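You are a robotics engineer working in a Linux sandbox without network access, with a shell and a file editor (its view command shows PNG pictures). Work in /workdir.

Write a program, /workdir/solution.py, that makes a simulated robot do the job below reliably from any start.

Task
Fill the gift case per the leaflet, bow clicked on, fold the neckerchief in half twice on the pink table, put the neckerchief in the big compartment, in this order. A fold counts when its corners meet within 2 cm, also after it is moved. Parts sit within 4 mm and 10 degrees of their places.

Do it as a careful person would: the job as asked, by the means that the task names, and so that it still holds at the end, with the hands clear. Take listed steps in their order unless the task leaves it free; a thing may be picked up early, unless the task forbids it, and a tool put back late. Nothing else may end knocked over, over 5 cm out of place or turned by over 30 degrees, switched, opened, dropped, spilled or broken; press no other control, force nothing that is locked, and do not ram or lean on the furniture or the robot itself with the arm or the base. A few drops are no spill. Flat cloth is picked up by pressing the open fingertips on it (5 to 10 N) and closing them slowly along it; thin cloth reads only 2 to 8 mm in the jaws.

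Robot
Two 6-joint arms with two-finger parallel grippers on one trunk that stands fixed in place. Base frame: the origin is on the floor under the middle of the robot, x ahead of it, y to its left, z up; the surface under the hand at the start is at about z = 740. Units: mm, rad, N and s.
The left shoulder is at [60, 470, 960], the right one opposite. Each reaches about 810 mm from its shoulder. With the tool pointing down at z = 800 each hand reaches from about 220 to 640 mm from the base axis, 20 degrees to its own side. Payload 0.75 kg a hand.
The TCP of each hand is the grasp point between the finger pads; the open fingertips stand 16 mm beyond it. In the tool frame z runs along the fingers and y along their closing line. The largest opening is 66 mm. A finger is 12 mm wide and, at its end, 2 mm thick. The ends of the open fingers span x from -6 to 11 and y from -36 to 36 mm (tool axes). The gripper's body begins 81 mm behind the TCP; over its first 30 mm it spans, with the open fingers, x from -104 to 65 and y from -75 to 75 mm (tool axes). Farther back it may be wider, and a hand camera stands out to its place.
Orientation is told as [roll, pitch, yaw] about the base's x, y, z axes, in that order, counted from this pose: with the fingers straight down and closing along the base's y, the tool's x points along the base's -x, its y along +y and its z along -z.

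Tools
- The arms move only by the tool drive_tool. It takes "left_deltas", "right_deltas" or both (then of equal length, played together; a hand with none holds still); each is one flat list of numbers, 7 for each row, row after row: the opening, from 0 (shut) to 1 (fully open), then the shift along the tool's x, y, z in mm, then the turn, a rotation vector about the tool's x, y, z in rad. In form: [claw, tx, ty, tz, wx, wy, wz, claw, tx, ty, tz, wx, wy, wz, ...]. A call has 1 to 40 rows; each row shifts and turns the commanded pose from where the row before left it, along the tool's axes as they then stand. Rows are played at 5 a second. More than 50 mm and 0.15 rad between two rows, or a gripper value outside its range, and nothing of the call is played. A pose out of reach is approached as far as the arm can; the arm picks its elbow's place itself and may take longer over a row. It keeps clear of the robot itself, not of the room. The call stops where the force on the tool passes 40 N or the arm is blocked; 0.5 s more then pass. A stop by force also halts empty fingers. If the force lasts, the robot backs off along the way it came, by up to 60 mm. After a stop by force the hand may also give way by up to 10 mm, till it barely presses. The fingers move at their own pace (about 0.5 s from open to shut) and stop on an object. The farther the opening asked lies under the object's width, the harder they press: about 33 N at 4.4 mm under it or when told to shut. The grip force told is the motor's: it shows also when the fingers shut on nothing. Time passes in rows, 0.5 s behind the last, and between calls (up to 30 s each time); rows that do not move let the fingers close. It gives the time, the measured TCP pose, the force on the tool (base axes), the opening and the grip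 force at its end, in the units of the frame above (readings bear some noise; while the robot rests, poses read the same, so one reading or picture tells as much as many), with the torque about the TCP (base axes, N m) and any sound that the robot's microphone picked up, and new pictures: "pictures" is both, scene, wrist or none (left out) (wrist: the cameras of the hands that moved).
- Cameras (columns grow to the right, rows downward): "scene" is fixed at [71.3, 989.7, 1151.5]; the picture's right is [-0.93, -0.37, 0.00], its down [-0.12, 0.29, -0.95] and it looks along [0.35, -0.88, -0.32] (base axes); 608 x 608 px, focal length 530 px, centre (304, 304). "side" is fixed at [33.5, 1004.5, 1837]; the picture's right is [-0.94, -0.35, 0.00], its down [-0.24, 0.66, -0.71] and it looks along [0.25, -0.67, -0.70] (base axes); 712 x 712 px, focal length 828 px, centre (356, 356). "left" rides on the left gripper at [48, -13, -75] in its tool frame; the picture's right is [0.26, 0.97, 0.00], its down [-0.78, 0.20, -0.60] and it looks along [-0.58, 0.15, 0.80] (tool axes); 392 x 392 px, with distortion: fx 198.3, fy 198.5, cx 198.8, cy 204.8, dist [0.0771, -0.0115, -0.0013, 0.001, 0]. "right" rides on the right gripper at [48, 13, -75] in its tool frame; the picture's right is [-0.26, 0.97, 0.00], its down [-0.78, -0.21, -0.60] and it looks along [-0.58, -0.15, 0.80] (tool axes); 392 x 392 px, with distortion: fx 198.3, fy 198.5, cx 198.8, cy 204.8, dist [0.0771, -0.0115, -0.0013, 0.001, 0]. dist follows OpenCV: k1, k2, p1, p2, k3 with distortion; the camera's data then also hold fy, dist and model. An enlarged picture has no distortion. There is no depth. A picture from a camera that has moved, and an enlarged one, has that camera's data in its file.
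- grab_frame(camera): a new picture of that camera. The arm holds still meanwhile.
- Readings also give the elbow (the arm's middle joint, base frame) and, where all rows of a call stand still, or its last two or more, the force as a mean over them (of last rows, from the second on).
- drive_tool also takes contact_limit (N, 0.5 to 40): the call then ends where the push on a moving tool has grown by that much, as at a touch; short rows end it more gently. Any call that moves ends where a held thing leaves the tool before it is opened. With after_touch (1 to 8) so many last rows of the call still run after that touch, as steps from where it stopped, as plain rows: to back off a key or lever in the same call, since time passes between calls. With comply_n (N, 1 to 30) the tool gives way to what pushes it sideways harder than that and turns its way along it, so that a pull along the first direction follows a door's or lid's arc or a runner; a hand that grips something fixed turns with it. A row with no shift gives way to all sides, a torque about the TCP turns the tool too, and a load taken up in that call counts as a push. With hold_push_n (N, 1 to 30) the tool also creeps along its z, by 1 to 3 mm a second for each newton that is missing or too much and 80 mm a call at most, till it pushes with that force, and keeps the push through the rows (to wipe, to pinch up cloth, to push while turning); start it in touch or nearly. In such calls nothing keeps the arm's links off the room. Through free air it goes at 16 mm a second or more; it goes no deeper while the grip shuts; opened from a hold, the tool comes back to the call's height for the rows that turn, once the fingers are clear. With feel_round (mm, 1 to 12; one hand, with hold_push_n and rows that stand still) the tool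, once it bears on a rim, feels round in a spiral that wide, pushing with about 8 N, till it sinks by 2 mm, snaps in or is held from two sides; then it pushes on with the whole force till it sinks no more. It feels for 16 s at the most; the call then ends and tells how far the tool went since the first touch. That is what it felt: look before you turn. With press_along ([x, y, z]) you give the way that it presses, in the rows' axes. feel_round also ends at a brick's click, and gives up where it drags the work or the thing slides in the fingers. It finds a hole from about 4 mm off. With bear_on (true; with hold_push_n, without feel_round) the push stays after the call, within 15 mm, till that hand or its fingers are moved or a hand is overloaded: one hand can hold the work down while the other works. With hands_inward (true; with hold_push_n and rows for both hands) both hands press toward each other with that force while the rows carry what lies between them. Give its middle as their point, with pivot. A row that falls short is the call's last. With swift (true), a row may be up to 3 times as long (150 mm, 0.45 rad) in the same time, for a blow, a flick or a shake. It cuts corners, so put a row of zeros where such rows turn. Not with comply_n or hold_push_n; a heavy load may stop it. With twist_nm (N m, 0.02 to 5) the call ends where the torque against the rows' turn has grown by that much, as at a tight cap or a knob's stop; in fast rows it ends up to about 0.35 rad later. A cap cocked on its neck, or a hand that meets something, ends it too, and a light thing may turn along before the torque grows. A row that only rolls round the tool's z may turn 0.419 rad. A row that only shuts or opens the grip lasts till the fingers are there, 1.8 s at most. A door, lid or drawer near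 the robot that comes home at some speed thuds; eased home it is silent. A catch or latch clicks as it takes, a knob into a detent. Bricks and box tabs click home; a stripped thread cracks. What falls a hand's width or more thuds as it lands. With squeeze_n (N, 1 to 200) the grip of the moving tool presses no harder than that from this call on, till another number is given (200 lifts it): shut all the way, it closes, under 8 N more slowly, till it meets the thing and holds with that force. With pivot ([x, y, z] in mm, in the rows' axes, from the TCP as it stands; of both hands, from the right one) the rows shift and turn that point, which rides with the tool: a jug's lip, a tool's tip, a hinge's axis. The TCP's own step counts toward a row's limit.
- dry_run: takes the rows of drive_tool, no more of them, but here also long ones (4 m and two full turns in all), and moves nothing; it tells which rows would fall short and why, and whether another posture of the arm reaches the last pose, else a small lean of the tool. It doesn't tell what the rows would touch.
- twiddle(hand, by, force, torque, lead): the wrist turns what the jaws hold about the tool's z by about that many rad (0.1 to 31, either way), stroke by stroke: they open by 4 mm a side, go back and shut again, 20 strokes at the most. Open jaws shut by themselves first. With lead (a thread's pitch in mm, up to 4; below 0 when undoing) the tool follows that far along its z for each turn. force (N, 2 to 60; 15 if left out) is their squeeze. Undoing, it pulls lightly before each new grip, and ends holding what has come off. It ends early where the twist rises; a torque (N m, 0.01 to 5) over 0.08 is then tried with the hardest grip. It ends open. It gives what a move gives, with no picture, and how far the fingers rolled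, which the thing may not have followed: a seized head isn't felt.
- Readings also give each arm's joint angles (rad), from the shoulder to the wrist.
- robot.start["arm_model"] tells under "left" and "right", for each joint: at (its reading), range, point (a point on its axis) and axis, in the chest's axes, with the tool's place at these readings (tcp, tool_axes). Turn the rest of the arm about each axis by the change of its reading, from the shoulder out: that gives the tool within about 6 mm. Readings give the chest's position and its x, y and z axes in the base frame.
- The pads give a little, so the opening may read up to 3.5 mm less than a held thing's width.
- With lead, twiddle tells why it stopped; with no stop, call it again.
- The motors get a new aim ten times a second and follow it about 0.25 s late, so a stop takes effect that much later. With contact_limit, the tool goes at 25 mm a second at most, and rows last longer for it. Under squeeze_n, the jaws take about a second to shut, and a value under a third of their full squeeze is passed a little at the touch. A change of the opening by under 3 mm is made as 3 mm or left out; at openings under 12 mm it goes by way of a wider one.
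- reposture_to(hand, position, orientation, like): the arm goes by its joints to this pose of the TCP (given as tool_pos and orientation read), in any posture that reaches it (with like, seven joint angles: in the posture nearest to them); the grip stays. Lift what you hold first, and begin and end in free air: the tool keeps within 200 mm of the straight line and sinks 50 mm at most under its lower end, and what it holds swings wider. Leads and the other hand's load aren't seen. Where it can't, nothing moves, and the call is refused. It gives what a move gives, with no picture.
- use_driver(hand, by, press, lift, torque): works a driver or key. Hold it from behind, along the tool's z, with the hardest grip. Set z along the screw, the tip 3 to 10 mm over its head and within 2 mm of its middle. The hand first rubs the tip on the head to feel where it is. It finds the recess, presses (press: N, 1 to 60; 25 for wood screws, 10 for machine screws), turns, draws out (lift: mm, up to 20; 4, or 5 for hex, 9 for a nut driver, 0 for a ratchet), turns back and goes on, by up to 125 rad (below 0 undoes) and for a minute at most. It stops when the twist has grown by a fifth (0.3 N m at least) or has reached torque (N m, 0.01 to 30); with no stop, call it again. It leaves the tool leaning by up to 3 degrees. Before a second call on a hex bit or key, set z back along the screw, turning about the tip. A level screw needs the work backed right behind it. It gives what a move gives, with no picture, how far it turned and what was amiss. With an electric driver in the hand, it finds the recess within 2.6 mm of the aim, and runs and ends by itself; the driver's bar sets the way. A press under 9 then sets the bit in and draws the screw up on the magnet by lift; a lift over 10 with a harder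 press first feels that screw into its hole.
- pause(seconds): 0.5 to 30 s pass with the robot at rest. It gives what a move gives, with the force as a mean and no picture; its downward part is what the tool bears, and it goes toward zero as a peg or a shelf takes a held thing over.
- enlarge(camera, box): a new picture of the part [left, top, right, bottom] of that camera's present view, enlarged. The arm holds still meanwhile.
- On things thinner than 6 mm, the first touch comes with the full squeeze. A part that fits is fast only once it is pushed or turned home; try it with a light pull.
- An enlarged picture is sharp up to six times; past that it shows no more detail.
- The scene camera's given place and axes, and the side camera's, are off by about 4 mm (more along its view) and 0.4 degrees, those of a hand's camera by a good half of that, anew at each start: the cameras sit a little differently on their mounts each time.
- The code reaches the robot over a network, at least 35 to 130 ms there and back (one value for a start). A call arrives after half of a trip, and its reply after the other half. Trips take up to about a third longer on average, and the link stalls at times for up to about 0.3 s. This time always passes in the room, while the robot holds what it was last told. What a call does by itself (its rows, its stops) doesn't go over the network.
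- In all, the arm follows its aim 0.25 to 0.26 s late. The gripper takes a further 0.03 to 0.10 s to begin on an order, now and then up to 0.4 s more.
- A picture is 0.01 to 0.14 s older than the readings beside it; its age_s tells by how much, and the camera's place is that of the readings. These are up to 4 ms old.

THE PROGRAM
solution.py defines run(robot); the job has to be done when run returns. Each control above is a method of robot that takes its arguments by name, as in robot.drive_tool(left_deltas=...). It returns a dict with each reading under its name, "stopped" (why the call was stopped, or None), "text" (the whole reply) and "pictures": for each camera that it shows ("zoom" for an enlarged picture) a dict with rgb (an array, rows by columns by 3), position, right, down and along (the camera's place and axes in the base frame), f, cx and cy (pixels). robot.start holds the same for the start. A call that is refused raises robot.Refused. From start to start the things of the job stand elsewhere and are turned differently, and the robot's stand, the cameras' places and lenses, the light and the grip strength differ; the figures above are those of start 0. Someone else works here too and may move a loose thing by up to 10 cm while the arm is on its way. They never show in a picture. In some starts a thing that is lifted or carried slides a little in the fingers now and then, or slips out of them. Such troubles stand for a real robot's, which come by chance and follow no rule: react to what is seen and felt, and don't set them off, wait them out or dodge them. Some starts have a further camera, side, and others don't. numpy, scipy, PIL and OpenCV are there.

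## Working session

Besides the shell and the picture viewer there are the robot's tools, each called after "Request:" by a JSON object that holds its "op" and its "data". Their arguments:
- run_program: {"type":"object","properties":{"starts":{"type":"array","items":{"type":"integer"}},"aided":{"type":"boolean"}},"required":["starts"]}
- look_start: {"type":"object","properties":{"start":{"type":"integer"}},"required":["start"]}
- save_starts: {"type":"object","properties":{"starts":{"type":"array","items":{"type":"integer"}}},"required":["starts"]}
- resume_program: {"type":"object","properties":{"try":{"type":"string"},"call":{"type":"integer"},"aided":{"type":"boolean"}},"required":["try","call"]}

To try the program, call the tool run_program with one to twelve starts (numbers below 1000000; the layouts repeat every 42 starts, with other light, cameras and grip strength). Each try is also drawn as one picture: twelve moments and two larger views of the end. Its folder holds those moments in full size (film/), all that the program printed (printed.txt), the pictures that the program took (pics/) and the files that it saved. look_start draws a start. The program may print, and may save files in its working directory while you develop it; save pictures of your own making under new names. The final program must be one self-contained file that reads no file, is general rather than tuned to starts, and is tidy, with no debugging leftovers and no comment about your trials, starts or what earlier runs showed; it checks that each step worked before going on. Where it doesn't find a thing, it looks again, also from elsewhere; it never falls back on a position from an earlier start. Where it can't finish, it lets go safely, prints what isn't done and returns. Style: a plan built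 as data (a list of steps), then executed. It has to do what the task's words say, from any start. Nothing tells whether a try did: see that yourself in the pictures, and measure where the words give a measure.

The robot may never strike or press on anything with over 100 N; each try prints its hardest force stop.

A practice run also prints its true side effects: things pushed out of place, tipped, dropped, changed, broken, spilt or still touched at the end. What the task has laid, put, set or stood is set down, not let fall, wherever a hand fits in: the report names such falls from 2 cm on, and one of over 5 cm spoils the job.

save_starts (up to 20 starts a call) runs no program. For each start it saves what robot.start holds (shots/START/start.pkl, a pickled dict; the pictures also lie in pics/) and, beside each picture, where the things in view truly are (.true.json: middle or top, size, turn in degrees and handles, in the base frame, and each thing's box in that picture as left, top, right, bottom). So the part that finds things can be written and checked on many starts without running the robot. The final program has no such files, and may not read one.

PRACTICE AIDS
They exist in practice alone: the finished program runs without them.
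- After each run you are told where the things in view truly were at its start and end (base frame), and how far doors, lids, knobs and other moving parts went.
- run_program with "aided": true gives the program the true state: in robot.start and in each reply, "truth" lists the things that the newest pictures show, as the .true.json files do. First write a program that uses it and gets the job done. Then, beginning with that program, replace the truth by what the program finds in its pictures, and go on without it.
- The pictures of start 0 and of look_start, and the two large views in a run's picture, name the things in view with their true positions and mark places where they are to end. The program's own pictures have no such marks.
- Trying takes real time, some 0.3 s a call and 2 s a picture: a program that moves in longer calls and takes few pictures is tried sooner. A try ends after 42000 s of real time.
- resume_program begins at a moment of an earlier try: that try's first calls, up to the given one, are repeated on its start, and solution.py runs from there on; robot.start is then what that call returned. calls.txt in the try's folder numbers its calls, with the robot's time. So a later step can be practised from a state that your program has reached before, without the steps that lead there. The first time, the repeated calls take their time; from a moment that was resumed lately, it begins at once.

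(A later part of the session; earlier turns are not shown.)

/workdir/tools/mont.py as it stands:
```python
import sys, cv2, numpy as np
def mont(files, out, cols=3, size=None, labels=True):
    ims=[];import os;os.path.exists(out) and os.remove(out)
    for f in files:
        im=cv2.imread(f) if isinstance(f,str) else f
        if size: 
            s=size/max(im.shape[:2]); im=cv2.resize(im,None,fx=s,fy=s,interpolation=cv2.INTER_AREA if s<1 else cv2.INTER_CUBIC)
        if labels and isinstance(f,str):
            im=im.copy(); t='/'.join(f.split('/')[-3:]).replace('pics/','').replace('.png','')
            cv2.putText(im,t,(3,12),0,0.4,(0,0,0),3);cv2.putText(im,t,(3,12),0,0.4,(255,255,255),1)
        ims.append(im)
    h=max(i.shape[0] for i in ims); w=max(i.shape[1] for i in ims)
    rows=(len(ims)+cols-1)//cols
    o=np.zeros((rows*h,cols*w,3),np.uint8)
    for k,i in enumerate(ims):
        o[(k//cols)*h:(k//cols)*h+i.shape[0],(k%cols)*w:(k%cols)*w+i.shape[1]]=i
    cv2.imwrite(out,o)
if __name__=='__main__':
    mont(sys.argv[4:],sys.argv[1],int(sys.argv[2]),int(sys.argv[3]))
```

```bash
cd /workdir && cat src/sa_sight.py src/s5_arm.py src/s6_world.py src/s7_routes.py
```

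```text
# ---------------------------------------------------------------------------------------------
# Seeing the cloth.  In its frame the next crease runs along y and an open edge lies at -y.
# ---------------------------------------------------------------------------------------------

def closed(mask, size=11):
    disc = cv2.getStructuringElement(cv2.MORPH_ELLIPSE, (size, size))
    return cv2.morphologyEx(np.uint8(mask), cv2.MORPH_CLOSE, disc) > 0


def silhouette(world, views, level):
    """The points at that level which all views take for cloth, and those of them on its rim."""
    steps, centre = np.arange(-320, 321, 2.0), world.cloth.pose()[:3, 3]
    grid = np.stack(np.meshgrid(centre[0] + steps, centre[1] + steps, [level + 2]), -1)[:, :, 0]
    seen = free = np.zeros(grid.shape[:2], bool)
    for view in views:
        at = np.float32(view.project(grid))
        depth = np.minimum(cast(view, view.arms + world.scene(world.cloth)[1:], view.grid(130))[0], 1e4)
        depth = sample(cv2.erode(np.float32(depth.reshape(130, 130)), np.ones((3, 3))), at / view.size * 130 - 0.5)
        hidden = ~view.shows(at, 2) | (depth < 0.95 * norm(grid - view.pose[:3, 3], axis=2))
        red, blue, _ = np.moveaxis(sample(view.tints, at), -1, 0)
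        purple = (blue > 0.17) & (abs(red - 0.4) < 0.24) & ~hidden
        seen, free = seen | closed(purple), free | ~closed(purple | hidden)
    _, labels, stats, _ = cv2.connectedComponentsWithStats(cv2.morphologyEx(np.uint8(seen & ~free), cv2.MORPH_OPEN, None))
    mask = closed((labels > 0) & (stats[labels, cv2.CC_STAT_AREA] > 250), 61)
    draw_silhouette(views, grid, mask, free)  # DEV
    return grid[mask], grid[mask & (cv2.dilate(np.uint8(free), None) > 0)]


def edge_of(rim, axis, sign, span):
    """The line through the rim's points on one side, within a span along it: (slope, offset)."""
    rim = rim[(rim[:, 1 - axis] > span[0]) & (rim[:, 1 - axis] < span[1]) & (sign * rim[:, axis] > 0)]
    if len(rim) < 6:
        raise Trouble("an edge of the neckerchief is hidden")
    along, out = rim[:, 1 - axis], rim[:, axis]
    edge = 0, np.median(out)
    for scale in (12, 6, 4, 4):
        edge = np.polyfit(along, out, 1, w=1 / (1 + ((out - np.polyval(edge, along)) / scale) ** 2))
    return edge


def outline_cloth(world, views, level=TABLE_Z):
    """Fits a rectangle to the folded cloth, by its open edge and the corners at that."""
    cloth, (area, rim) = world.cloth, silhouette(world, views, level)
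    if len(area) < 1500:
        raise Trouble("the neckerchief is not to be seen")
    centre, size, angle = cv2.minAreaRect(np.float32(area[:, :2]))
    poses = [frame((*centre, level), (0, 0, np.radians(angle) + k * QUARTER)) for k in range(4)
             if size[k % 2] > 0.65 * size[1 - k % 2]]
    pose = max(poses, key=lambda option: option[:3, 0] @ cloth.pose()[:3, 0])
    x, y, _ = apply(inv(pose), area).max(0)
    pose = pose @ yawed(np.clip(edge_of(apply(inv(pose), rim), 1, -1, (22 - x, x - 22))[0], -0.2, 0.2))
    own = apply(inv(pose), rim)
    span, spot = ((14 - y, 0.3 * y), 25 - y) if cloth.layers == 2 else ((-30, 45), 0)
    xs = [np.polyval(edge_of(own, 0, sign, span), spot) for sign in (-1, 1)]
    ys = [edge_of(own, 1, sign, (-45, 45))[1] for sign in (-1, 1)]
    cloth.put(None, pose @ frame((np.mean(xs), np.mean(ys), 0)), np.zeros(6))
    cloth.shape = sheet(np.ptp(xs), np.ptp(ys))
    cloth.fill = len(area) * 4 / np.prod(size)
    note("OUTLINE", cloth.pose()[:2, 3], np.degrees(heading(cloth.pose()[:, 0])), 2 * cloth.shape.high[:2], np.array(size), cloth.fill)  # DEV


def find_spread_cloth(world, arm):
    """Measures the cloth while it still lies spread out; its x is taken to point away from the robot."""
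    cloth = world.cloth
    if cloth not in world.things or not world.track(cloth, world.pictures(arm, around(cloth, 30)), on_table(2, 0.01)):
        views = look_round(world, arm) + [world.picture(name) for name in world.fixed_cameras]
        candidates = TableMap(views, world.scene(cloth)[2:]).find(CLOTH, ["purple"], [(np.eye(4), spins(15, QUARTER))])
        if not world.identify(cloth, views, candidates, on_table(8, 0.08)):
            raise Trouble("the neckerchief is not to be seen")
    cloth.put(None, max((cloth.pose() @ yawed(angle) for angle in spins(4)), key=lambda pose: pose[0, 0]), on_table(2, 0.01))


def look_at_cloth(world, arm, level=TABLE_Z):
    """Measures the cloth; once it is folded, from above both of its long edges."""
    cloth, views = world.cloth, []
    make_way(world, arm)
    arm.grip = FULL_OPENING
    if cloth.layers == 1:
        travel(world, arm, within_reach(arm, hand_at(cloth.pose()[:3, 3] + (-40, 0, 190), 0)))
        return find_spread_cloth(world, arm)
    lookouts = [[cloth.pose() @ hand_at((0, way * y, 200), way * QUARTER, -0.25) for y in (-40, 80)] for way in (1, -1)]
    for pose in min(lookouts, key=lambda poses: sum(strain(arm, pose, 0) for pose in poses)):
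        travel(world, arm, within_reach(arm, pose))
        views.append(world.picture(arm.side))
    outline_cloth(world, views, level)


def find_corner(world, arm, guess, way, behind=45):
    """The frame guess, shifted to the cloth's corner that points the given way (signs of x and y)."""
    own = apply(inv(guess), silhouette(world, [world.picture(arm.side)], TABLE_Z - 1)[0])[:, :2] * way
    own = own[((own > (-behind, -120)) & (own < 60)).all(1)]
    if len(own) < 40:
        raise Trouble("a corner of the neckerchief is not to be seen")
    own = own[norm(own - own[own.sum(1).argmax()], axis=1) < 28]
    return guess @ frame((*(np.percentile(own, 98, axis=0) + 1) * way, 0))




# ---------------------------------------------------------------------------------------------
# Moving an arm
# ---------------------------------------------------------------------------------------------

class Arm:
    """Drives one soft arm: each joint is aimed past its goal by its sag and its friction."""
    SAG = np.array([0, -0.0025, -0.0015, -0.024, -0.005, 0])
    PLAY = np.array([0.0018, 0.0023, 0.001, 0.0024, 0.003, 0.0025])
    PLAY_PER_LOAD = np.array([0, 0.0015, 0.0013, 0, 0.004, 0])
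    GIVE = 0.0028  # rad for each N m

    def __init__(self, robot, belief, side):
        self.robot, self.side, self.sign, self.tool = robot, side, np.sign(SHOULDERS[side][1]), Tool(belief, side)
        self.hand = Node(belief, self.tool, np.eye(4), np.zeros(6), name=side + " hand")
        self.grip, self.bias, self.held, self.heard = FULL_OPENING, np.zeros(6), None, ""
        self.read(robot.start)
        self.command, self.in_step = self.tool.joints, False

    def read(self, reply):
        if self.hand.shape is None or abs(reply[self.side + "_opening"] - self.tool.opening) > 0.05:
            self.hand.shape = fingers(reply[self.side + "_opening"])
        self.tool.read(reply)
        self.force = np.array(reply[self.side + "_ft_force"])
        self.heard += str(reply.get("heard", ""))

    def pose(self):
        return self.tool.pose()

    def shapes(self):
        frames = self.tool.frames()
        return [(shape, frames[link]) for link, shape in [*ARM_SHAPES.items(), (5, self.hand.shape)]]

    def tip(self):
        return apply(self.pose(), FINGERTIP)

    def reaches(self, pose, margin=0.03):
        joints = self.tool.readings_at(pose)
        return bool((joints > JOINT_MIN + margin).all() and (joints < JOINT_MAX - margin).all())

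    def friction(self, joints):
        """The middle and half the width of the band of commands in which the joints stay there."""
        load = gravity_torques(link_frames(self.side, joints))
        return joints + self.bias + self.SAG * load, self.PLAY + self.PLAY_PER_LOAD * abs(load)

    def aims(self, path):
        """Commands that first take up the play and then lead the joints along the path."""
        middle, play = self.friction(self.tool.joints)
        lead, last, aims = np.clip((self.command - middle) / play, -1, 1), self.tool.joints, []
        for joints in path:
            lead = np.clip(lead + (joints - last) / 0.001, -1, 1)
            if not aims:
                aims.append(middle + 0.8 * lead * play)
            middle, play = self.friction(joints)
            aims.append(middle + lead * play)
            last = joints
        return np.clip(aims, JOINT_MIN - 0.1 * (JOINT_MIN > 0), JOINT_MAX)

    def follow(self, path, grips=None, learn=0.0, **options):
        drive({self: path}, {self: grips}, learn, **options)

    def move(self, pose, step=8.0, learn=0.0, **options):
        """Goes in a straight line, by step mm a row."""
        self.follow([self.tool.readings_at(p) for p in line(self.pose(), pose, step)], learn=learn, **options)

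    def settle(self, pose, tolerance=1.2, point=FINGERTIP, height=4.5):
        """Lines the point of the tool up over its goal.  It sinks with each try, to keep the play on one side."""
        for attempt in range(5):
            goal = within_reach(self, raised(pose, height * (1 - attempt / 4)))
            self.move(goal, learn=0.5 if attempt else 0.75)
            miss = apply(self.pose(), point) - apply(goal, point)
            if norm(miss * (1, 1, 0.5)) < tolerance * (1 + attempt / 5):
                break
        note("settle", attempt, miss, turn_of(self.pose() @ inv(goal)) * 1e3)  # DEV

    def bent(self, joints, force):
        """The joint readings to aim at so that the hand, held at these, pushes with the force."""
        frames = link_frames(self.side, joints)
        axes, origins = joint_axes(frames)
        return joints + self.GIVE * np.cross(axes, frames[-1][:3, 3] - origins) @ force / 1000

    def push(self, force, path=None):
        """Pushes on what the hand touches with the given force, and keeps that up along the poses of a path."""
        if path is None:
            self.follow([self.bent(self.tool.joints, share * force) for share in (0.4, 0.7, 1, 1)])
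        else:
            self.follow([self.bent(self.tool.readings_at(pose), force) for pose in path])

    def set_grip(self, opening, **options):
        self.grip = opening
        self.read(self.robot.drive_tool(**{self.side + "_deltas": [opening / FULL_OPENING] + [0] * 6}, **options))

    def resync(self):
        """Makes the robot's commanded pose equal to ours again; in free air only."""
        self.command, self.in_step = np.clip(self.friction(self.tool.joints)[0], JOINT_MIN, JOINT_MAX), True
        pose = link_frames(self.side, self.command)[-1]
        angles = Rotation.from_matrix((pose @ TOOL_DOWN)[:3, :3]).as_euler("xyz")
        self.read(self.robot.reposture_to(hand=self.side, position=pose[:3, 3].tolist(), orientation=angles.tolist()))


def drive(paths, grips, learn=0.0, **options):
    """Plays equally long paths of joint readings on one or both arms, with an opening for each step if given.

    learn is how much of the final miss goes into the arms' bias.
    """
    rows = {arm: [] for arm in paths}
    for k, aims in enumerate(zip(*[arm.aims(path) for arm, path in paths.items()])):
        legs = [[link_frames(arm.side, joints)[-1] for joints in (arm.command, aim)] for arm, aim in zip(paths, aims)]
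        count = max(len(line(*leg, 48, 0.145)) for leg in legs)
        for arm, aim, (start, end) in zip(paths, aims, legs):
            arm.command = aim
            if k and grips.get(arm) is not None:
                arm.grip = grips[arm][k - 1]
            shift, turn = (inv(start) @ end)[:3, 3] / count, turn_of(inv(start) @ end) / count
            rows[arm] += [[arm.grip / FULL_OPENING, *apply(frame(turn=-turn * i), shift), *turn] for i in range(count)]
    play(rows, **options)
    for arm, path in paths.items():
        arm.bias = np.clip(arm.bias + learn * (path[-1] - arm.tool.joints), -0.025, 0.025)


def play(rows, **options):
    """Sends equally many rows of drive_tool to one or both arms."""
    robot, count = next((arm.robot, len(own)) for arm, own in rows.items())
    for first in range(0, count, 40):
        deltas = {arm.side + "_deltas": np.ravel(own[first:first + 40]).tolist() for arm, own in rows.items()}
        reply = robot.drive_tool(**deltas, **options)
        for arm in rows:
            arm.grip = deltas[arm.side + "_deltas"][-7] * FULL_OPENING
            arm.read(reply)
        record(reply)  # DEV
        if reply["stopped"] or "now the measured one" in reply["text"] or "out of reach" in reply["text"]:
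            for arm in rows:
                arm.command, arm.in_step = arm.tool.joints, False
            raise (Slipped if "left the tool" in reply["text"] else Trouble)("the arm was stopped")


# ---------------------------------------------------------------------------------------------
# The workplace as the robot knows it
# ---------------------------------------------------------------------------------------------

def surface_points(shape, spacing):
    """Points along all edges of a shape."""
    starts, ends = shape.points[shape.edges[:, 0]], shape.points[shape.edges[:, 1]]
    points = np.vstack([np.linspace(a, b, int(norm(b - a) / spacing) + 2) for a, b in zip(starts, ends)])
    return points[np.unique((points / (spacing / 2)).round(), axis=0, return_index=True)[1]]


ARM_POINTS = {link: surface_points(ARM_SHAPES[link], 18) for link in (3, 5)}
FINGER_POINTS = surface_points(fingers(20), 9)


def hand_at(tip, yaw, lean=0.0, towards=None):
    """A tool pose by its fingertips' place; with lean they point out along the heading towards."""
    towards = yaw if towards is None else towards
    return frame(tip, (0, 0, towards)) @ frame(turn=(0, -lean, 0)) @ yawed(yaw - towards) @ TOOL_DOWN @ frame(-FINGERTIP)


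class World:
    def __init__(self, robot):
        self.robot, self.belief, self.dice = robot, Belief(), np.random.default_rng(0)
        self.arms = {side: Arm(robot, self.belief, side) for side in SHOULDERS}
        self.cameras, self.balances, self.first_views = {}, {}, {}
        self.case, self.cloth, self.racks, self.parts, self.things = None, None, [], [], []
        for name, picture in robot.start["pictures"].items():
            self.add_camera(name, picture)
        self.fixed_cameras = [name for name in self.cameras if name not in self.arms]

    def add_camera(self, name, picture):
        axes = Rotation.from_matrix(np.array([picture[key] for key in ("right", "down", "along")]).T)
        pose = frame(picture["position"], axes.as_rotvec())
        if name in self.arms:
            tool = self.arms[name].tool
            camera = Node(self.belief, tool, inv(tool.pose()) @ pose, (2.5, 2, 3.5, 0.004, 0.004, 0.004), name=name)
        else:
            camera = Node(self.belief, None, pose, (6, 6, 6, 0.006, 0.006, 0.006), name=name)
        view = View(picture, camera)
        pixels = view.project(block(np.arange(230, 700, 10), np.arange(-450, 450, 10), [TABLE_Z]))
        colours = sample(view.rgb, pixels[view.shows(pixels)][None])[0]
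        pink = (abs(tint(colours) - COLOURS["table"][0]) < (0.13, 0.18, 0.6)).all(1)
        self.cameras[name] = camera
        self.balances[name] = TABLE_RGB / np.median(colours[pink], 0) if pink.sum() > 50 else np.ones(3)
        self.first_views[name] = View(picture, camera, self.balances[name], self.arm_shapes())

    def add(self, name, shape):
        return Node(self.belief, None, np.eye(4), np.zeros(6), shape, name)

    def scene(self, without=None):
        """The things on the table and the furniture, as (shape, pose)."""
        return [(TABLE, np.eye(4)), (STAND, np.eye(4))] + [(node.shape, node.pose()) for node in self.things
                                                           if node is not without]

    def arm_shapes(self):
        return [entry for arm in self.arms.values() for entry in arm.shapes()]

    def develop(self, name, picture):
        """A view in which the known things have their usual brightness."""
        view = View(picture, self.cameras[name], self.balances[name], self.arm_shapes())
        pixels = view.grid(24)
        colours, tints = cast(view, self.scene() + view.arms, pixels)[3], sample(view.tints, pixels[None])[0]
        excess = [0.0] * 10
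        for colour, weight in (("table", 4), ("cream", 2), ("rack", 1), ("wood", 1), ("purple", 1)):
            misses = tints[colours == colour] - COLOURS[colour][0]
            excess += list(misses[norm(misses[:, :2], axis=1) < 0.12, 2]) * weight
        return View(picture, view.camera, self.balances[name] * np.exp(-1.1 * np.median(excess)), view.arms)

    def picture(self, name, points=None):
        """A new view from a camera, enlarged round the given points; None if it can't show them."""
        camera, whole = self.cameras[name], self.first_views[name]
        if points is None:
            return self.develop(name, self.robot.grab_frame(camera=name)["pictures"][name])
        pixels = whole.project(apply(whole.pose @ inv(camera.pose()), points))
        if not whole.shows(pixels).any():
            return None
        pixels = np.clip(pixels, 0, whole.size)
        width = int(np.clip(np.ptp(pixels, axis=0).max() * 1.1 + 16, whole.size[0] / 6, whole.size.min()))
        corner = np.clip((pixels.min(0) + pixels.max(0) - width) / 2, 0, whole.size - width).astype(int)
        reply = self.robot.enlarge(camera=name, box=[*corner.tolist(), *(corner + width).tolist()])
        return self.develop(name, reply["pictures"]["zoom"])

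    def pictures(self, arm, points=None):
        views = [self.picture(name, points) for name in self.fixed_cameras + [arm.side]]
        return [view for view in views if view]

    def fit(self, views, node, need=0.5):
        return fit(views, node, self.scene(node), self.dice, need)

    def choose(self, node, views, guesses, enough=np.inf):
        """Keeps the best confirmed of the guesses (bonus, pose or None for the present one, spread)."""
        before = best = (UNSEEN + 0.08, self.belief.mean, self.belief.cov, node.parent, node.anchor)
        for bonus, pose, spread in guesses:
            self.belief.mean, self.belief.cov = before[1].copy(), before[2].copy()
            node.parent, node.anchor = before[3:]
            if pose is None:
                node.loosen(spread)
            else:
                node.put(None, pose, spread)
            merit = bonus + self.fit(views, node, 0)
            note("candidate", node.name, node.pose()[:3, 3], bonus, merit - bonus)  # DEV
            if merit > best[0]:
                best = (merit, self.belief.mean, self.belief.cov, node.parent, node.anchor)
            if best[0] > enough:
                break
        _, self.belief.mean, self.belief.cov, node.parent, node.anchor = best
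        return best is not before

    def identify(self, node, views, candidates, spread):
        """Puts the node at one of the candidates (score, pose), if the views confirm it."""
        guesses = [(0.5 * score - 0.05, pose, spread) for score, pose in candidates
                   if score > max(0.04, 0.5 * candidates[0][0])]
        found = self.choose(node, views, guesses)
        if found and node not in self.things:
            self.things.append(node)
        return found

    def track(self, node, views, spread, scales=(1, 4, 4, 12)):
        """Measures a node again that has likely moved by the spread, but maybe by much more."""
        return self.choose(node, views, [(-0.03 * np.log(scale), None, np.multiply(spread, scale))
                                         for scale in scales], 0.7)


# ---------------------------------------------------------------------------------------------
# Finding a way
# ---------------------------------------------------------------------------------------------

class Room:
    """What one arm has to keep clear of."""

    def __init__(self, world, arm, ignore=(), parked=False):
        self.arm = arm
        solids = [(TABLE, np.eye(4)), (STAND, np.eye(4))]
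        solids += [(node.shape, node.pose()) for node in world.things if node not in ignore and node is not arm.held]
        solids += [entry for other in world.arms.values() if other is not arm and not parked for entry in other.shapes()]
        self.solids = [(shape, inv(pose)) for shape, pose in solids]

    def gap(self, points, enough=30.0):
        gap = enough
        for shape, inverse in self.solids:
            local = apply(inverse, points)
            local = local[((local > shape.low - gap) & (local < shape.high + gap)).all(1)]
            if len(local):
                gap = min(gap, shape.distances(local).min())
        return gap

    def arm_gap(self, pose):
        frames = link_frames(self.arm.side, joints_for(self.arm.side, pose))
        return self.gap(np.vstack([apply(frames[link], points) for link, points in ARM_POINTS.items()]))


def finger_points(opening):
    return FINGER_POINTS + np.sign(FINGER_POINTS) * (0, opening / 2 - 10, 0)


def within_reach(arm, pose):
    """The pose, shifted level towards or away from the shoulder as little as it takes."""
    outwards = unit((pose[:3, 3] - LINKS[5, 2] * pose[:3, 2] - SHOULDERS[arm.side]) * (1, 1, 0))
    for shift in sorted(range(-400, 200, 5), key=abs):
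        if arm.reaches(frame(outwards * shift) @ pose):
            return frame(outwards * shift) @ pose
    raise Trouble("out of reach")


def upright_hand(arm, tip, yaw, margin=0.08):
    """The least leaning pose that brings the fingertips there."""
    for lean in np.arange(0, 1.15, 0.04):
        pose = hand_at(tip, yaw, lean, heading(tip - SHOULDERS[arm.side]))
        if arm.reaches(pose, margin):
            return pose
    return None


def route(arm, goal, load, height, tuck):
    """Poses that lift the load to the height, swing it over, tucked in by so many mm, and lower it."""
    def lifted(pose):
        return raised(pose, max(0, TABLE_Z + height - apply(pose, load)[:, 2].min()))

    start = arm.pose()
    ends = [within_reach(arm, lifted(pose)) for pose in (start, goal)]
    first, last = (joints_for(arm.side, pose) for pose in ends)
    count = int(max(norm(ends[1][:3, 3] - ends[0][:3, 3]) / 35, abs(last - first).max() / 0.13, tuck / 12)) + 1
    swing = []
    for share in np.arange(1, count) / count:
        pose = link_frames(arm.side, first + (last - first) * share)[-1]
        inwards = unit((SHOULDERS[arm.side] - pose[:3, 3]) * (1, 1, 0))
        swing.append(within_reach(arm, lifted(frame(inwards * tuck * np.sin(np.pi * share)) @ pose)))
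    return line(start, ends[0], 22) + swing + ends[1:] + line(ends[1], goal, 18)


def travel(world, arm, goal):
    """Takes the hand to the goal, over and round whatever is in the way."""
    room, load = Room(world, arm), finger_points(max(arm.grip, arm.tool.opening))
    if arm.held:
        load = np.r_[load, apply(arm.held.local(), surface_points(arm.held.shape, 12))]

    def clearance(pose):
        return min(room.gap(apply(pose, load)), room.arm_gap(pose))

    wanted, routes = min(14, clearance(arm.pose()) - 1, clearance(goal) - 1), []
    lowest = 0 if norm((goal - arm.pose())[:2, 3]) < 20 else 62
    for tuck, height in itertools.product((0, 70, 140), (lowest, 90, 118, 170)):
        poses = route(arm, goal, load, height, tuck)
        routes.append((min(map(clearance, poses)), poses))
        if routes[-1][0] >= wanted:
            break
    gap, poses = max(routes, key=lambda entry: entry[0])
    if gap < min(wanted, 3) - 2:
        raise Trouble("no free way for the arm")
    arm.follow([arm.tool.readings_at(pose) for pose in poses])


def park(world, arm):
    rest = hand_at(SHOULDERS[arm.side] * (1, 1.25, 1) + (250, 0, 0), 0)
    if norm(arm.pose()[:3, 3] - rest[:3, 3]) > 60:
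        travel(world, arm, rest)


def make_way(world, arm):
    for other in world.arms.values():
        if other is not arm:
            park(world, other)
```

```bash
cd /workdir && cat src/s1_geometry.py; cat tmp/x1.py; ls runs | tail -20; grep CHECKPOINT runs/058_*/out.txt
```

```text
"""Fill the gift case, fold the neckerchief twice and lay it in the big compartment.

All things are known by shape and colour only.  Their places, and the errors of the arms and
cameras, are estimated together from outlines in the pictures.  Units: mm, rad, N.
"""
import copy
import functools
import itertools

import cv2
import numpy as np
from numpy.linalg import inv, norm
from scipy.spatial import ConvexHull
from scipy.spatial.transform import Rotation

# ---------------------------------------------------------------------------------------------
# Geometry and kinematics
# ---------------------------------------------------------------------------------------------

TABLE_Z = 740.0
UP = np.array([0.0, 0.0, 1.0])
TOOL_DOWN = np.diag([-1.0, 1.0, -1.0, 1.0])
FINGERTIP = np.array([4.5, 0.0, 16.0])
FULL_OPENING = 66.0

SHOULDERS = {"left": np.array([60.0, 470.0, 960.0]), "right": np.array([60.0, -470.0, 960.0])}
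LINKS = np.array([[0, 0, 0], [0, 0, 0], [59.5, 0, 300], [0, 0, 0], [0, 0, 300], [0, 0, 199.75]])
AXES = np.eye(3)[[2, 1, 1, 2, 1, 2]]
JOINT_MIN = np.array([-3.05, -1.81, 0.45, -3.05, 0.15, -3.05])
JOINT_MAX = np.array([3.05, 1.22, 2.9, 3.05, 2.19, 3.05])


class Trouble(Exception):
    """A step did not work out."""


class Slipped(Trouble):
    """A move ended early, since something gave way between the fingers."""


def frame(shift=(0, 0, 0), turn=(0, 0, 0)):
    pose = np.eye(4)
    pose[:3, :3] = cv2.Rodrigues(np.array(turn, float))[0]
    pose[:3, 3] = shift
    return pose


def yawed(angle):
    return frame(turn=(0, 0, angle))


def raised(pose, height):
    return frame((0, 0, height)) @ pose


def apply(pose, points):
    return np.asarray(points, float) @ pose[:3, :3].T + pose[:3, 3]


def turn_of(pose):
    return Rotation.from_matrix(pose[:3, :3]).as_rotvec()


def heading(vector):
    return np.arctan2(vector[1], vector[0])


def unit(vector):
    return vector / (norm(vector, axis=-1, keepdims=True) + 1e-12)


def between(start, end, count):
    """Evenly spaced poses after start, up to end."""
    shift, turn = end[:3, 3] - start[:3, 3], turn_of(inv(start) @ end)
    return [frame(shift * k / count) @ start @ frame(turn=turn * k / count) for k in range(1, count + 1)]


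def line(start, end, step, turn_step=0.1):
    shift, turn = end[:3, 3] - start[:3, 3], turn_of(inv(start) @ end)
    return between(start, end, int(max(norm(shift) / step, norm(turn) / turn_step)) + 1)


def link_frames(side, joints):
    frames = [frame(SHOULDERS[side])]
    for link, axis, angle in zip(LINKS, AXES, joints):
        frames.append(frames[-1] @ frame(link, axis * angle))
    return frames[1:]


def joints_for(side, pose):
    """Elbow-up joint angles for a tool pose; beyond reach the arm comes out straight."""
    wrist = pose[:3, 3] - LINKS[5, 2] * pose[:3, 2] - SHOULDERS[side]
    upper, fore, crank = norm(LINKS[2]), LINKS[4, 2], np.arctan2(LINKS[2, 0], LINKS[2, 2])
    bend = np.arccos(np.clip((wrist @ wrist - upper ** 2 - fore ** 2) / (2 * upper * fore), -1, 1))
    waist = heading(wrist)
    shoulder = (np.arctan2(norm(wrist[:2]), wrist[2]) - crank
                - np.arctan2(fore * np.sin(bend), upper + fore * np.cos(bend)))
    elbow = bend + crank
    rest = (yawed(waist) @ frame(turn=(0, shoulder + elbow, 0))).T @ pose
    return np.array([waist, shoulder, elbow, heading(rest[:, 2]), np.arccos(np.clip(rest[2, 2], -1, 1)),
                     np.arctan2(rest[2, 1], -rest[2, 0])])


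def joint_axes(frames):
    return np.array([f[:3, :3] @ axis for f, axis in zip(frames, AXES)]), np.array([f[:3, 3] for f in frames])


def gravity_torques(frames):
    axes, origins = joint_axes(frames)
    torques = np.zeros(6)
    for link, mass, centre in ((1, 0.8, (20, 0, 220)), (3, 0.7, (0, 0, 170)), (5, 0.9, (-10, 0, -110))):
        arms = apply(frames[link], centre) - origins
        torques[:link + 1] += (9.81e-3 * mass * (arms[:, 0] * axes[:, 1] - arms[:, 1] * axes[:, 0]))[:link + 1]
    return torques
def closeup(world, tag, F, r=40):
    v = world.picture('scene', apply(F, centred(2 * r, 2 * r, r))); DEV['k'] = DEV.get('k', 0) + 1
    if v:
        cv2.imwrite('z%02d_%s.jpg' % (DEV['k'], tag), np.clip(v.rgb[..., ::-1], 0, 255).astype(np.uint8))


def free_go(hem, x, y, z, step=5, arms=None):
    carry({arm: hem.place @ frame((x, y, z)) @ hand for arm, hand in hem.hands.items() if not arms or arm in arms}, step)


def main(robot):
    DEV.update(draw=False, shots=False)
    world, hem = restore(robot, '055_*/cp_over2')
    k = variant()
    F = hem.place @ frame((0, -hem.half - hem.fold.insets["right"], 0))
    hem.go(-6, 0, 2.5 + 1.2 * hem.fold.layers)
    result(world, 'LAND', F); closeup(world, 'land', F)
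    release(hem.hands, 7)
    result(world, 'END', F); closeup(world, 'end', F)
    free_go(hem, -30, 0, 30, 12); free_go(hem, -30, 0, 6); free_go(hem, 0, 0, 5, 3)
    note('tips', [apply(inv(F), a.tip()).round() for a in hem.hands])
    result(world, 'MID', F); closeup(world, 'mid', F)
    free_go(hem, 30, 0, 5, 3); free_go(hem, 30, 0, 60, 12)
    result(world, 'IRON', F); closeup(world, 'iron', F)
056_start1
057_start3
058_start1
058_start15
058_start19
058_start20
058_start22
058_start7
059_start1
059_start15
059_start19
059_start20
059_start22
059_start7
060_start1
060_start15
060_start19
060_start20
060_start22
060_start7
runs/058_start1/out.txt:149 CHECKPOINT over1 93
runs/058_start1/out.txt:173 CHECKPOINT fold1 106
runs/058_start1/out.txt:275 CHECKPOINT over2 168
runs/058_start1/out.txt:296 CHECKPOINT fold2 181
runs/058_start1/out.txt:354 CHECKPOINT ready 210
runs/058_start15/out.txt:152 CHECKPOINT over1 92
runs/058_start15/out.txt:173 CHECKPOINT fold1 105
runs/058_start15/out.txt:281 CHECKPOINT over2 166
runs/058_start15/out.txt:301 CHECKPOINT fold2 179
runs/058_start15/out.txt:361 CHECKPOINT ready 208
runs/058_start19/out.txt:147 CHECKPOINT over1 93
runs/058_start19/out.txt:167 CHECKPOINT fold1 106
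runs/058_start19/out.txt:269 CHECKPOINT over2 165
runs/058_start19/out.txt:291 CHECKPOINT fold2 178
runs/058_start19/out.txt:349 CHECKPOINT ready 207
runs/058_start20/out.txt:152 CHECKPOINT over1 95
runs/058_start20/out.txt:173 CHECKPOINT fold1 108
runs/058_start20/out.txt:278 CHECKPOINT over2 169
runs/058_start20/out.txt:296 CHECKPOINT fold2 182
runs/058_start20/out.txt:361 CHECKPOINT ready 211
runs/058_start22/out.txt:152 CHECKPOINT over1 95
runs/058_start22/out.txt:177 CHECKPOINT fold1 108
runs/058_start22/out.txt:280 CHECKPOINT over2 169
runs/058_start22/out.txt:302 CHECKPOINT fold2 182
runs/058_start22/out.txt:368 CHECKPOINT ready 213
runs/058_start7/out.txt:150 CHECKPOINT over1 95
runs/058_start7/out.txt:170 CHECKPOINT fold1 108
runs/058_start7/out.txt:275 CHECKPOINT over2 169
runs/058_start7/out.txt:301 CHECKPOINT fold2 182
runs/058_start7/out.txt:360 CHECKPOINT ready 211
runs/058_start7/out.txt:416 CHECKPOINT ready 239
runs/058_start7/out.txt:471 CHECKPOINT ready 267
```

```bash
cd /workdir && grep -E "END|HELD|LAND|FLAT|INCASE" runs/058_*/out.txt | cut -d/ -f2- | sed 's/out.txt://' | cut -c1-200; ls runs/058_start1/*.jpg runs/057*/*.jpg runs/056*/*.jpg
```

```text
058_start1/129 HELD1 [[-1,-13,7]] [[1,12,1]] 30 19
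058_start1/150 LAND1 [[-1,-14,7],[12,-21,-4]] [[1,11,-2],[13,13,-4]] 30 14
058_start1/160 END1 gap 9 xy 8 [[-5,-3,2],[-1,7,4]] [5,-7] 13 0.48
058_start1/255 HELD2 [[-6,-22,12],[-1,-18,13]] [] 19 15
058_start1/276 LAND2 [[4,-17,-5],[-5,-22,12],[-1,-18,13],[5,-15,-6]] [] 30 23
058_start1/283 END2 gap 26 xy 9 [[0,-1,0],[3,-8,24],[5,-4,22]] [-7,-5] 24 0.21
058_start1/354 FLAT4 gap 25 xy 13 [[0,-2,1],[9,-9,22],[7,-6,20]] [69,-65] 24 0.22
058_start1/386 INCASE4 gap 27 xy 25 [[1,-2,0],[24,-8,9],[9,-6,22]] [58,-53] 30 0.21
058_start15/131 HELD1 [[-3,-10,10]] [[-2,15,-3]] 30 24
058_start15/154 LAND1 [[-2,-10,10],[8,-17,-4]] [[-1,14,-4],[8,17,-7]] 30 24
058_start15/160 END1 gap 10 xy 8 [[-5,-6,1],[4,4,8]] [-1,-5] 12 0.49
058_start15/259 HELD2 [[-10,-22,14],[-21,-25,-11]] [] 13 18
058_start15/283 LAND2 [[7,-28,-4],[12,-15,10],[-39,-20,-3],[6,-32,-5]] [] 30 10
058_start15/291 END2 gap 62 xy 62 [[1,5,1],[15,11,5],[-46,10,2]] [-3,-8] 37 0.23
058_start15/361 FLAT4 gap 57 xy 57 [[1,5,1],[15,10,5],[-42,9,2]] [70,-82] 42 0.23
058_start15/396 INCASE4 gap 54 xy 53 [[1,3,0],[14,15,11],[-36,-3,3]] [66,-56] 46 0.21
058_start19/127 HELD1 [[-2,-11,9]] [[0,14,4]] 30 21
058_start19/148 LAND1 [[-1,-12,9],[9,-18,-4]] [[-1,14,3],[10,16,-9]] 30 24
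058_start19/154 END1 gap 9 xy 8 [[-3,-5,7],[5,6,2]] [-1,-7] 9 0.49
058_start19/250 HELD2 [[-10,-17,3],[-2,-22,4]] [] 18 18
058_start19/270 LAND2 [[7,-12,-4],[-1,-20,12],[-1,-23,4],[7,-14,-5]] [] 30 22
058_start19/278 END2 gap 18 xy 11 [[-1,2,1],[1,-1,18],[-5,-8,6]] [-1,-4] 29 0.22
058_start19/349 FLAT4 gap 18 xy 11 [[-1,1,1],[1,-1,18],[-5,-9,6]] [76,-74] 30 0.23
058_start19/383 INCASE4 gap 19 xy 9 [[-1,-2,0],[6,-4,18],[3,-8,13]] [57,-58] 34 0.21
058_start20/133 HELD1 [[-1,-13,7]] [[-1,13,0]] 30 18
058_start20/154 LAND1 [[-1,-13,7],[9,-19,-4]] [[-1,12,0],[9,16,-10]] 30 21
058_start20/160 END1 gap 7 xy 6 [[1,-5,5],[3,6,4]] [-1,-6] 9 0.50
058_start20/258 HELD2 [[-19,-22,7],[-17,-18,6]] [] 23 22
058_start20/279 LAND2 [[5,-24,-5],[-15,-22,7],[-17,-17,5],[6,-24,-6]] [] 29 17
058_start20/286 END2 gap 24 xy 10 [[-1,-1,0],[-4,6,16],[-4,9,22]] [-1,-1] 27 0.24
058_start20/361 FLAT4 gap 19 xy 9 [[-1,0,0],[2,8,16],[-1,9,17]] [75,-74] 24 0.24
058_start20/396 INCASE4 gap 21 xy 13 [[-2,-3,0],[8,6,16],[2,7,18]] [50,-62] 29 0.22
058_start22/132 HELD1 [[-1,-13,9]] [[-1,12,3]] 30 21
058_start22/153 LAND1 [[1,-13,10],[9,-18,-4]] [[-2,11,4],[9,16,-4]] 30 20
058_start22/164 END1 gap 11 xy 6 [[0,-6,9],[3,4,7]] [2,-6] 12 0.49
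058_start22/260 HELD2 [[-7,-12,0],[-2,-21,1]] [] 19 17
058_start22/281 LAND2 [[6,-17,-5],[-6,-11,1],[0,-20,2],[7,-16,-5]] [] 30 11
058_start22/292 END2 gap 17 xy 10 [[-2,-2,0],[-3,2,16],[0,-8,3]] [0,-4] 37 0.23
058_start22/368 FLAT4 gap 18 xy 11 [[-2,-2,0],[0,2,14],[-1,-9,0]] [74,-70] 32 0.23
058_start22/402 INCASE4 gap 18 xy 13 [[-2,-4,0],[-7,-2,16],[-1,-13,3]] [60,-56] 35 0.20
058_start7/130 HELD1 [[-1,-14,6]] [[-1,13,0]] 30 19
058_start7/151 LAND1 [[-1,-15,6],[8,-19,-3]] [[-1,12,-1],[10,18,-8]] 30 20
058_start7/157 END1 gap 6 xy 5 [[-1,-5,1],[1,3,5]] [0,-6] 10 0.50
058_start7/255 HELD2 [[-18,-19,-1],[-15,-29,8]] [] 16 15
058_start7/277 LAND2 [[9,-26,-3],[-15,-19,6],[-10,-30,11],[9,-26,-4]] [] 29 14
058_start7/287 END2 gap 27 xy 15 [[0,1,1],[-10,6,24],[-1,-6,21]] [0,-3] 24 0.24
058_start7/360 FLAT4 gap 25 xy 14 [[1,1,1],[-4,7,24],[0,-6,20]] [80,-83] 24 0.24
058_start7/416 FLAT4 gap 25 xy 15 [[0,1,0],[-5,7,24],[0,-7,20]] [80,-84] 24 0.24
058_start7/471 FLAT4 gap 25 xy 15 [[2,2,0],[-3,8,24],[2,-6,19]] [85,-78] 24 0.23
058_start7/507 INCASE4 gap 62 xy 60 [[2,0,1],[-14,6,24],[-39,-44,14]] [76,-50] 36 0.23
runs/056_start1/z01_land.jpg
runs/056_start1/z02_end.jpg
runs/056_start1/z03_mid.jpg
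runs/056_start1/z04_iron.jpg
runs/058_start1/c05_up1.jpg
runs/058_start1/c08_END1.jpg
runs/058_start1/c16_up2.jpg
runs/058_start1/c19_END2.jpg
runs/058_start1/c24_FLAT4.jpg
runs/058_start1/c25_INCASE4.jpg
runs/058_start1/s01.jpg
runs/058_start1/s02.jpg
runs/058_start1/s03.jpg
runs/058_start1/s04.jpg
runs/058_start1/s06.jpg
runs/058_start1/s07.jpg
runs/058_start1/s09.jpg
runs/058_start1/s10.jpg
runs/058_start1/s11.jpg
runs/058_start1/s12.jpg
runs/058_start1/s13.jpg
runs/058_start1/s14.jpg
runs/058_start1/s15.jpg
runs/058_start1/s17.jpg
runs/058_start1/s18.jpg
runs/058_start1/s20.jpg
runs/058_start1/s21.jpg
runs/058_start1/s22.jpg
runs/058_start1/s23.jpgls: cannot access 'runs/057*/*.jpg': No such file or directory
```

```bash
cd /workdir && python3 tools/mont.py tmp/m.png 4 400 runs/056_start1/z0*.jpg runs/058_start1/c19_END2.jpg runs/058_start19/c*END2.jpg runs/058_start20/c*END2.jpg runs/058_start7/c*END2.jpg
```

```text
(no output)
```

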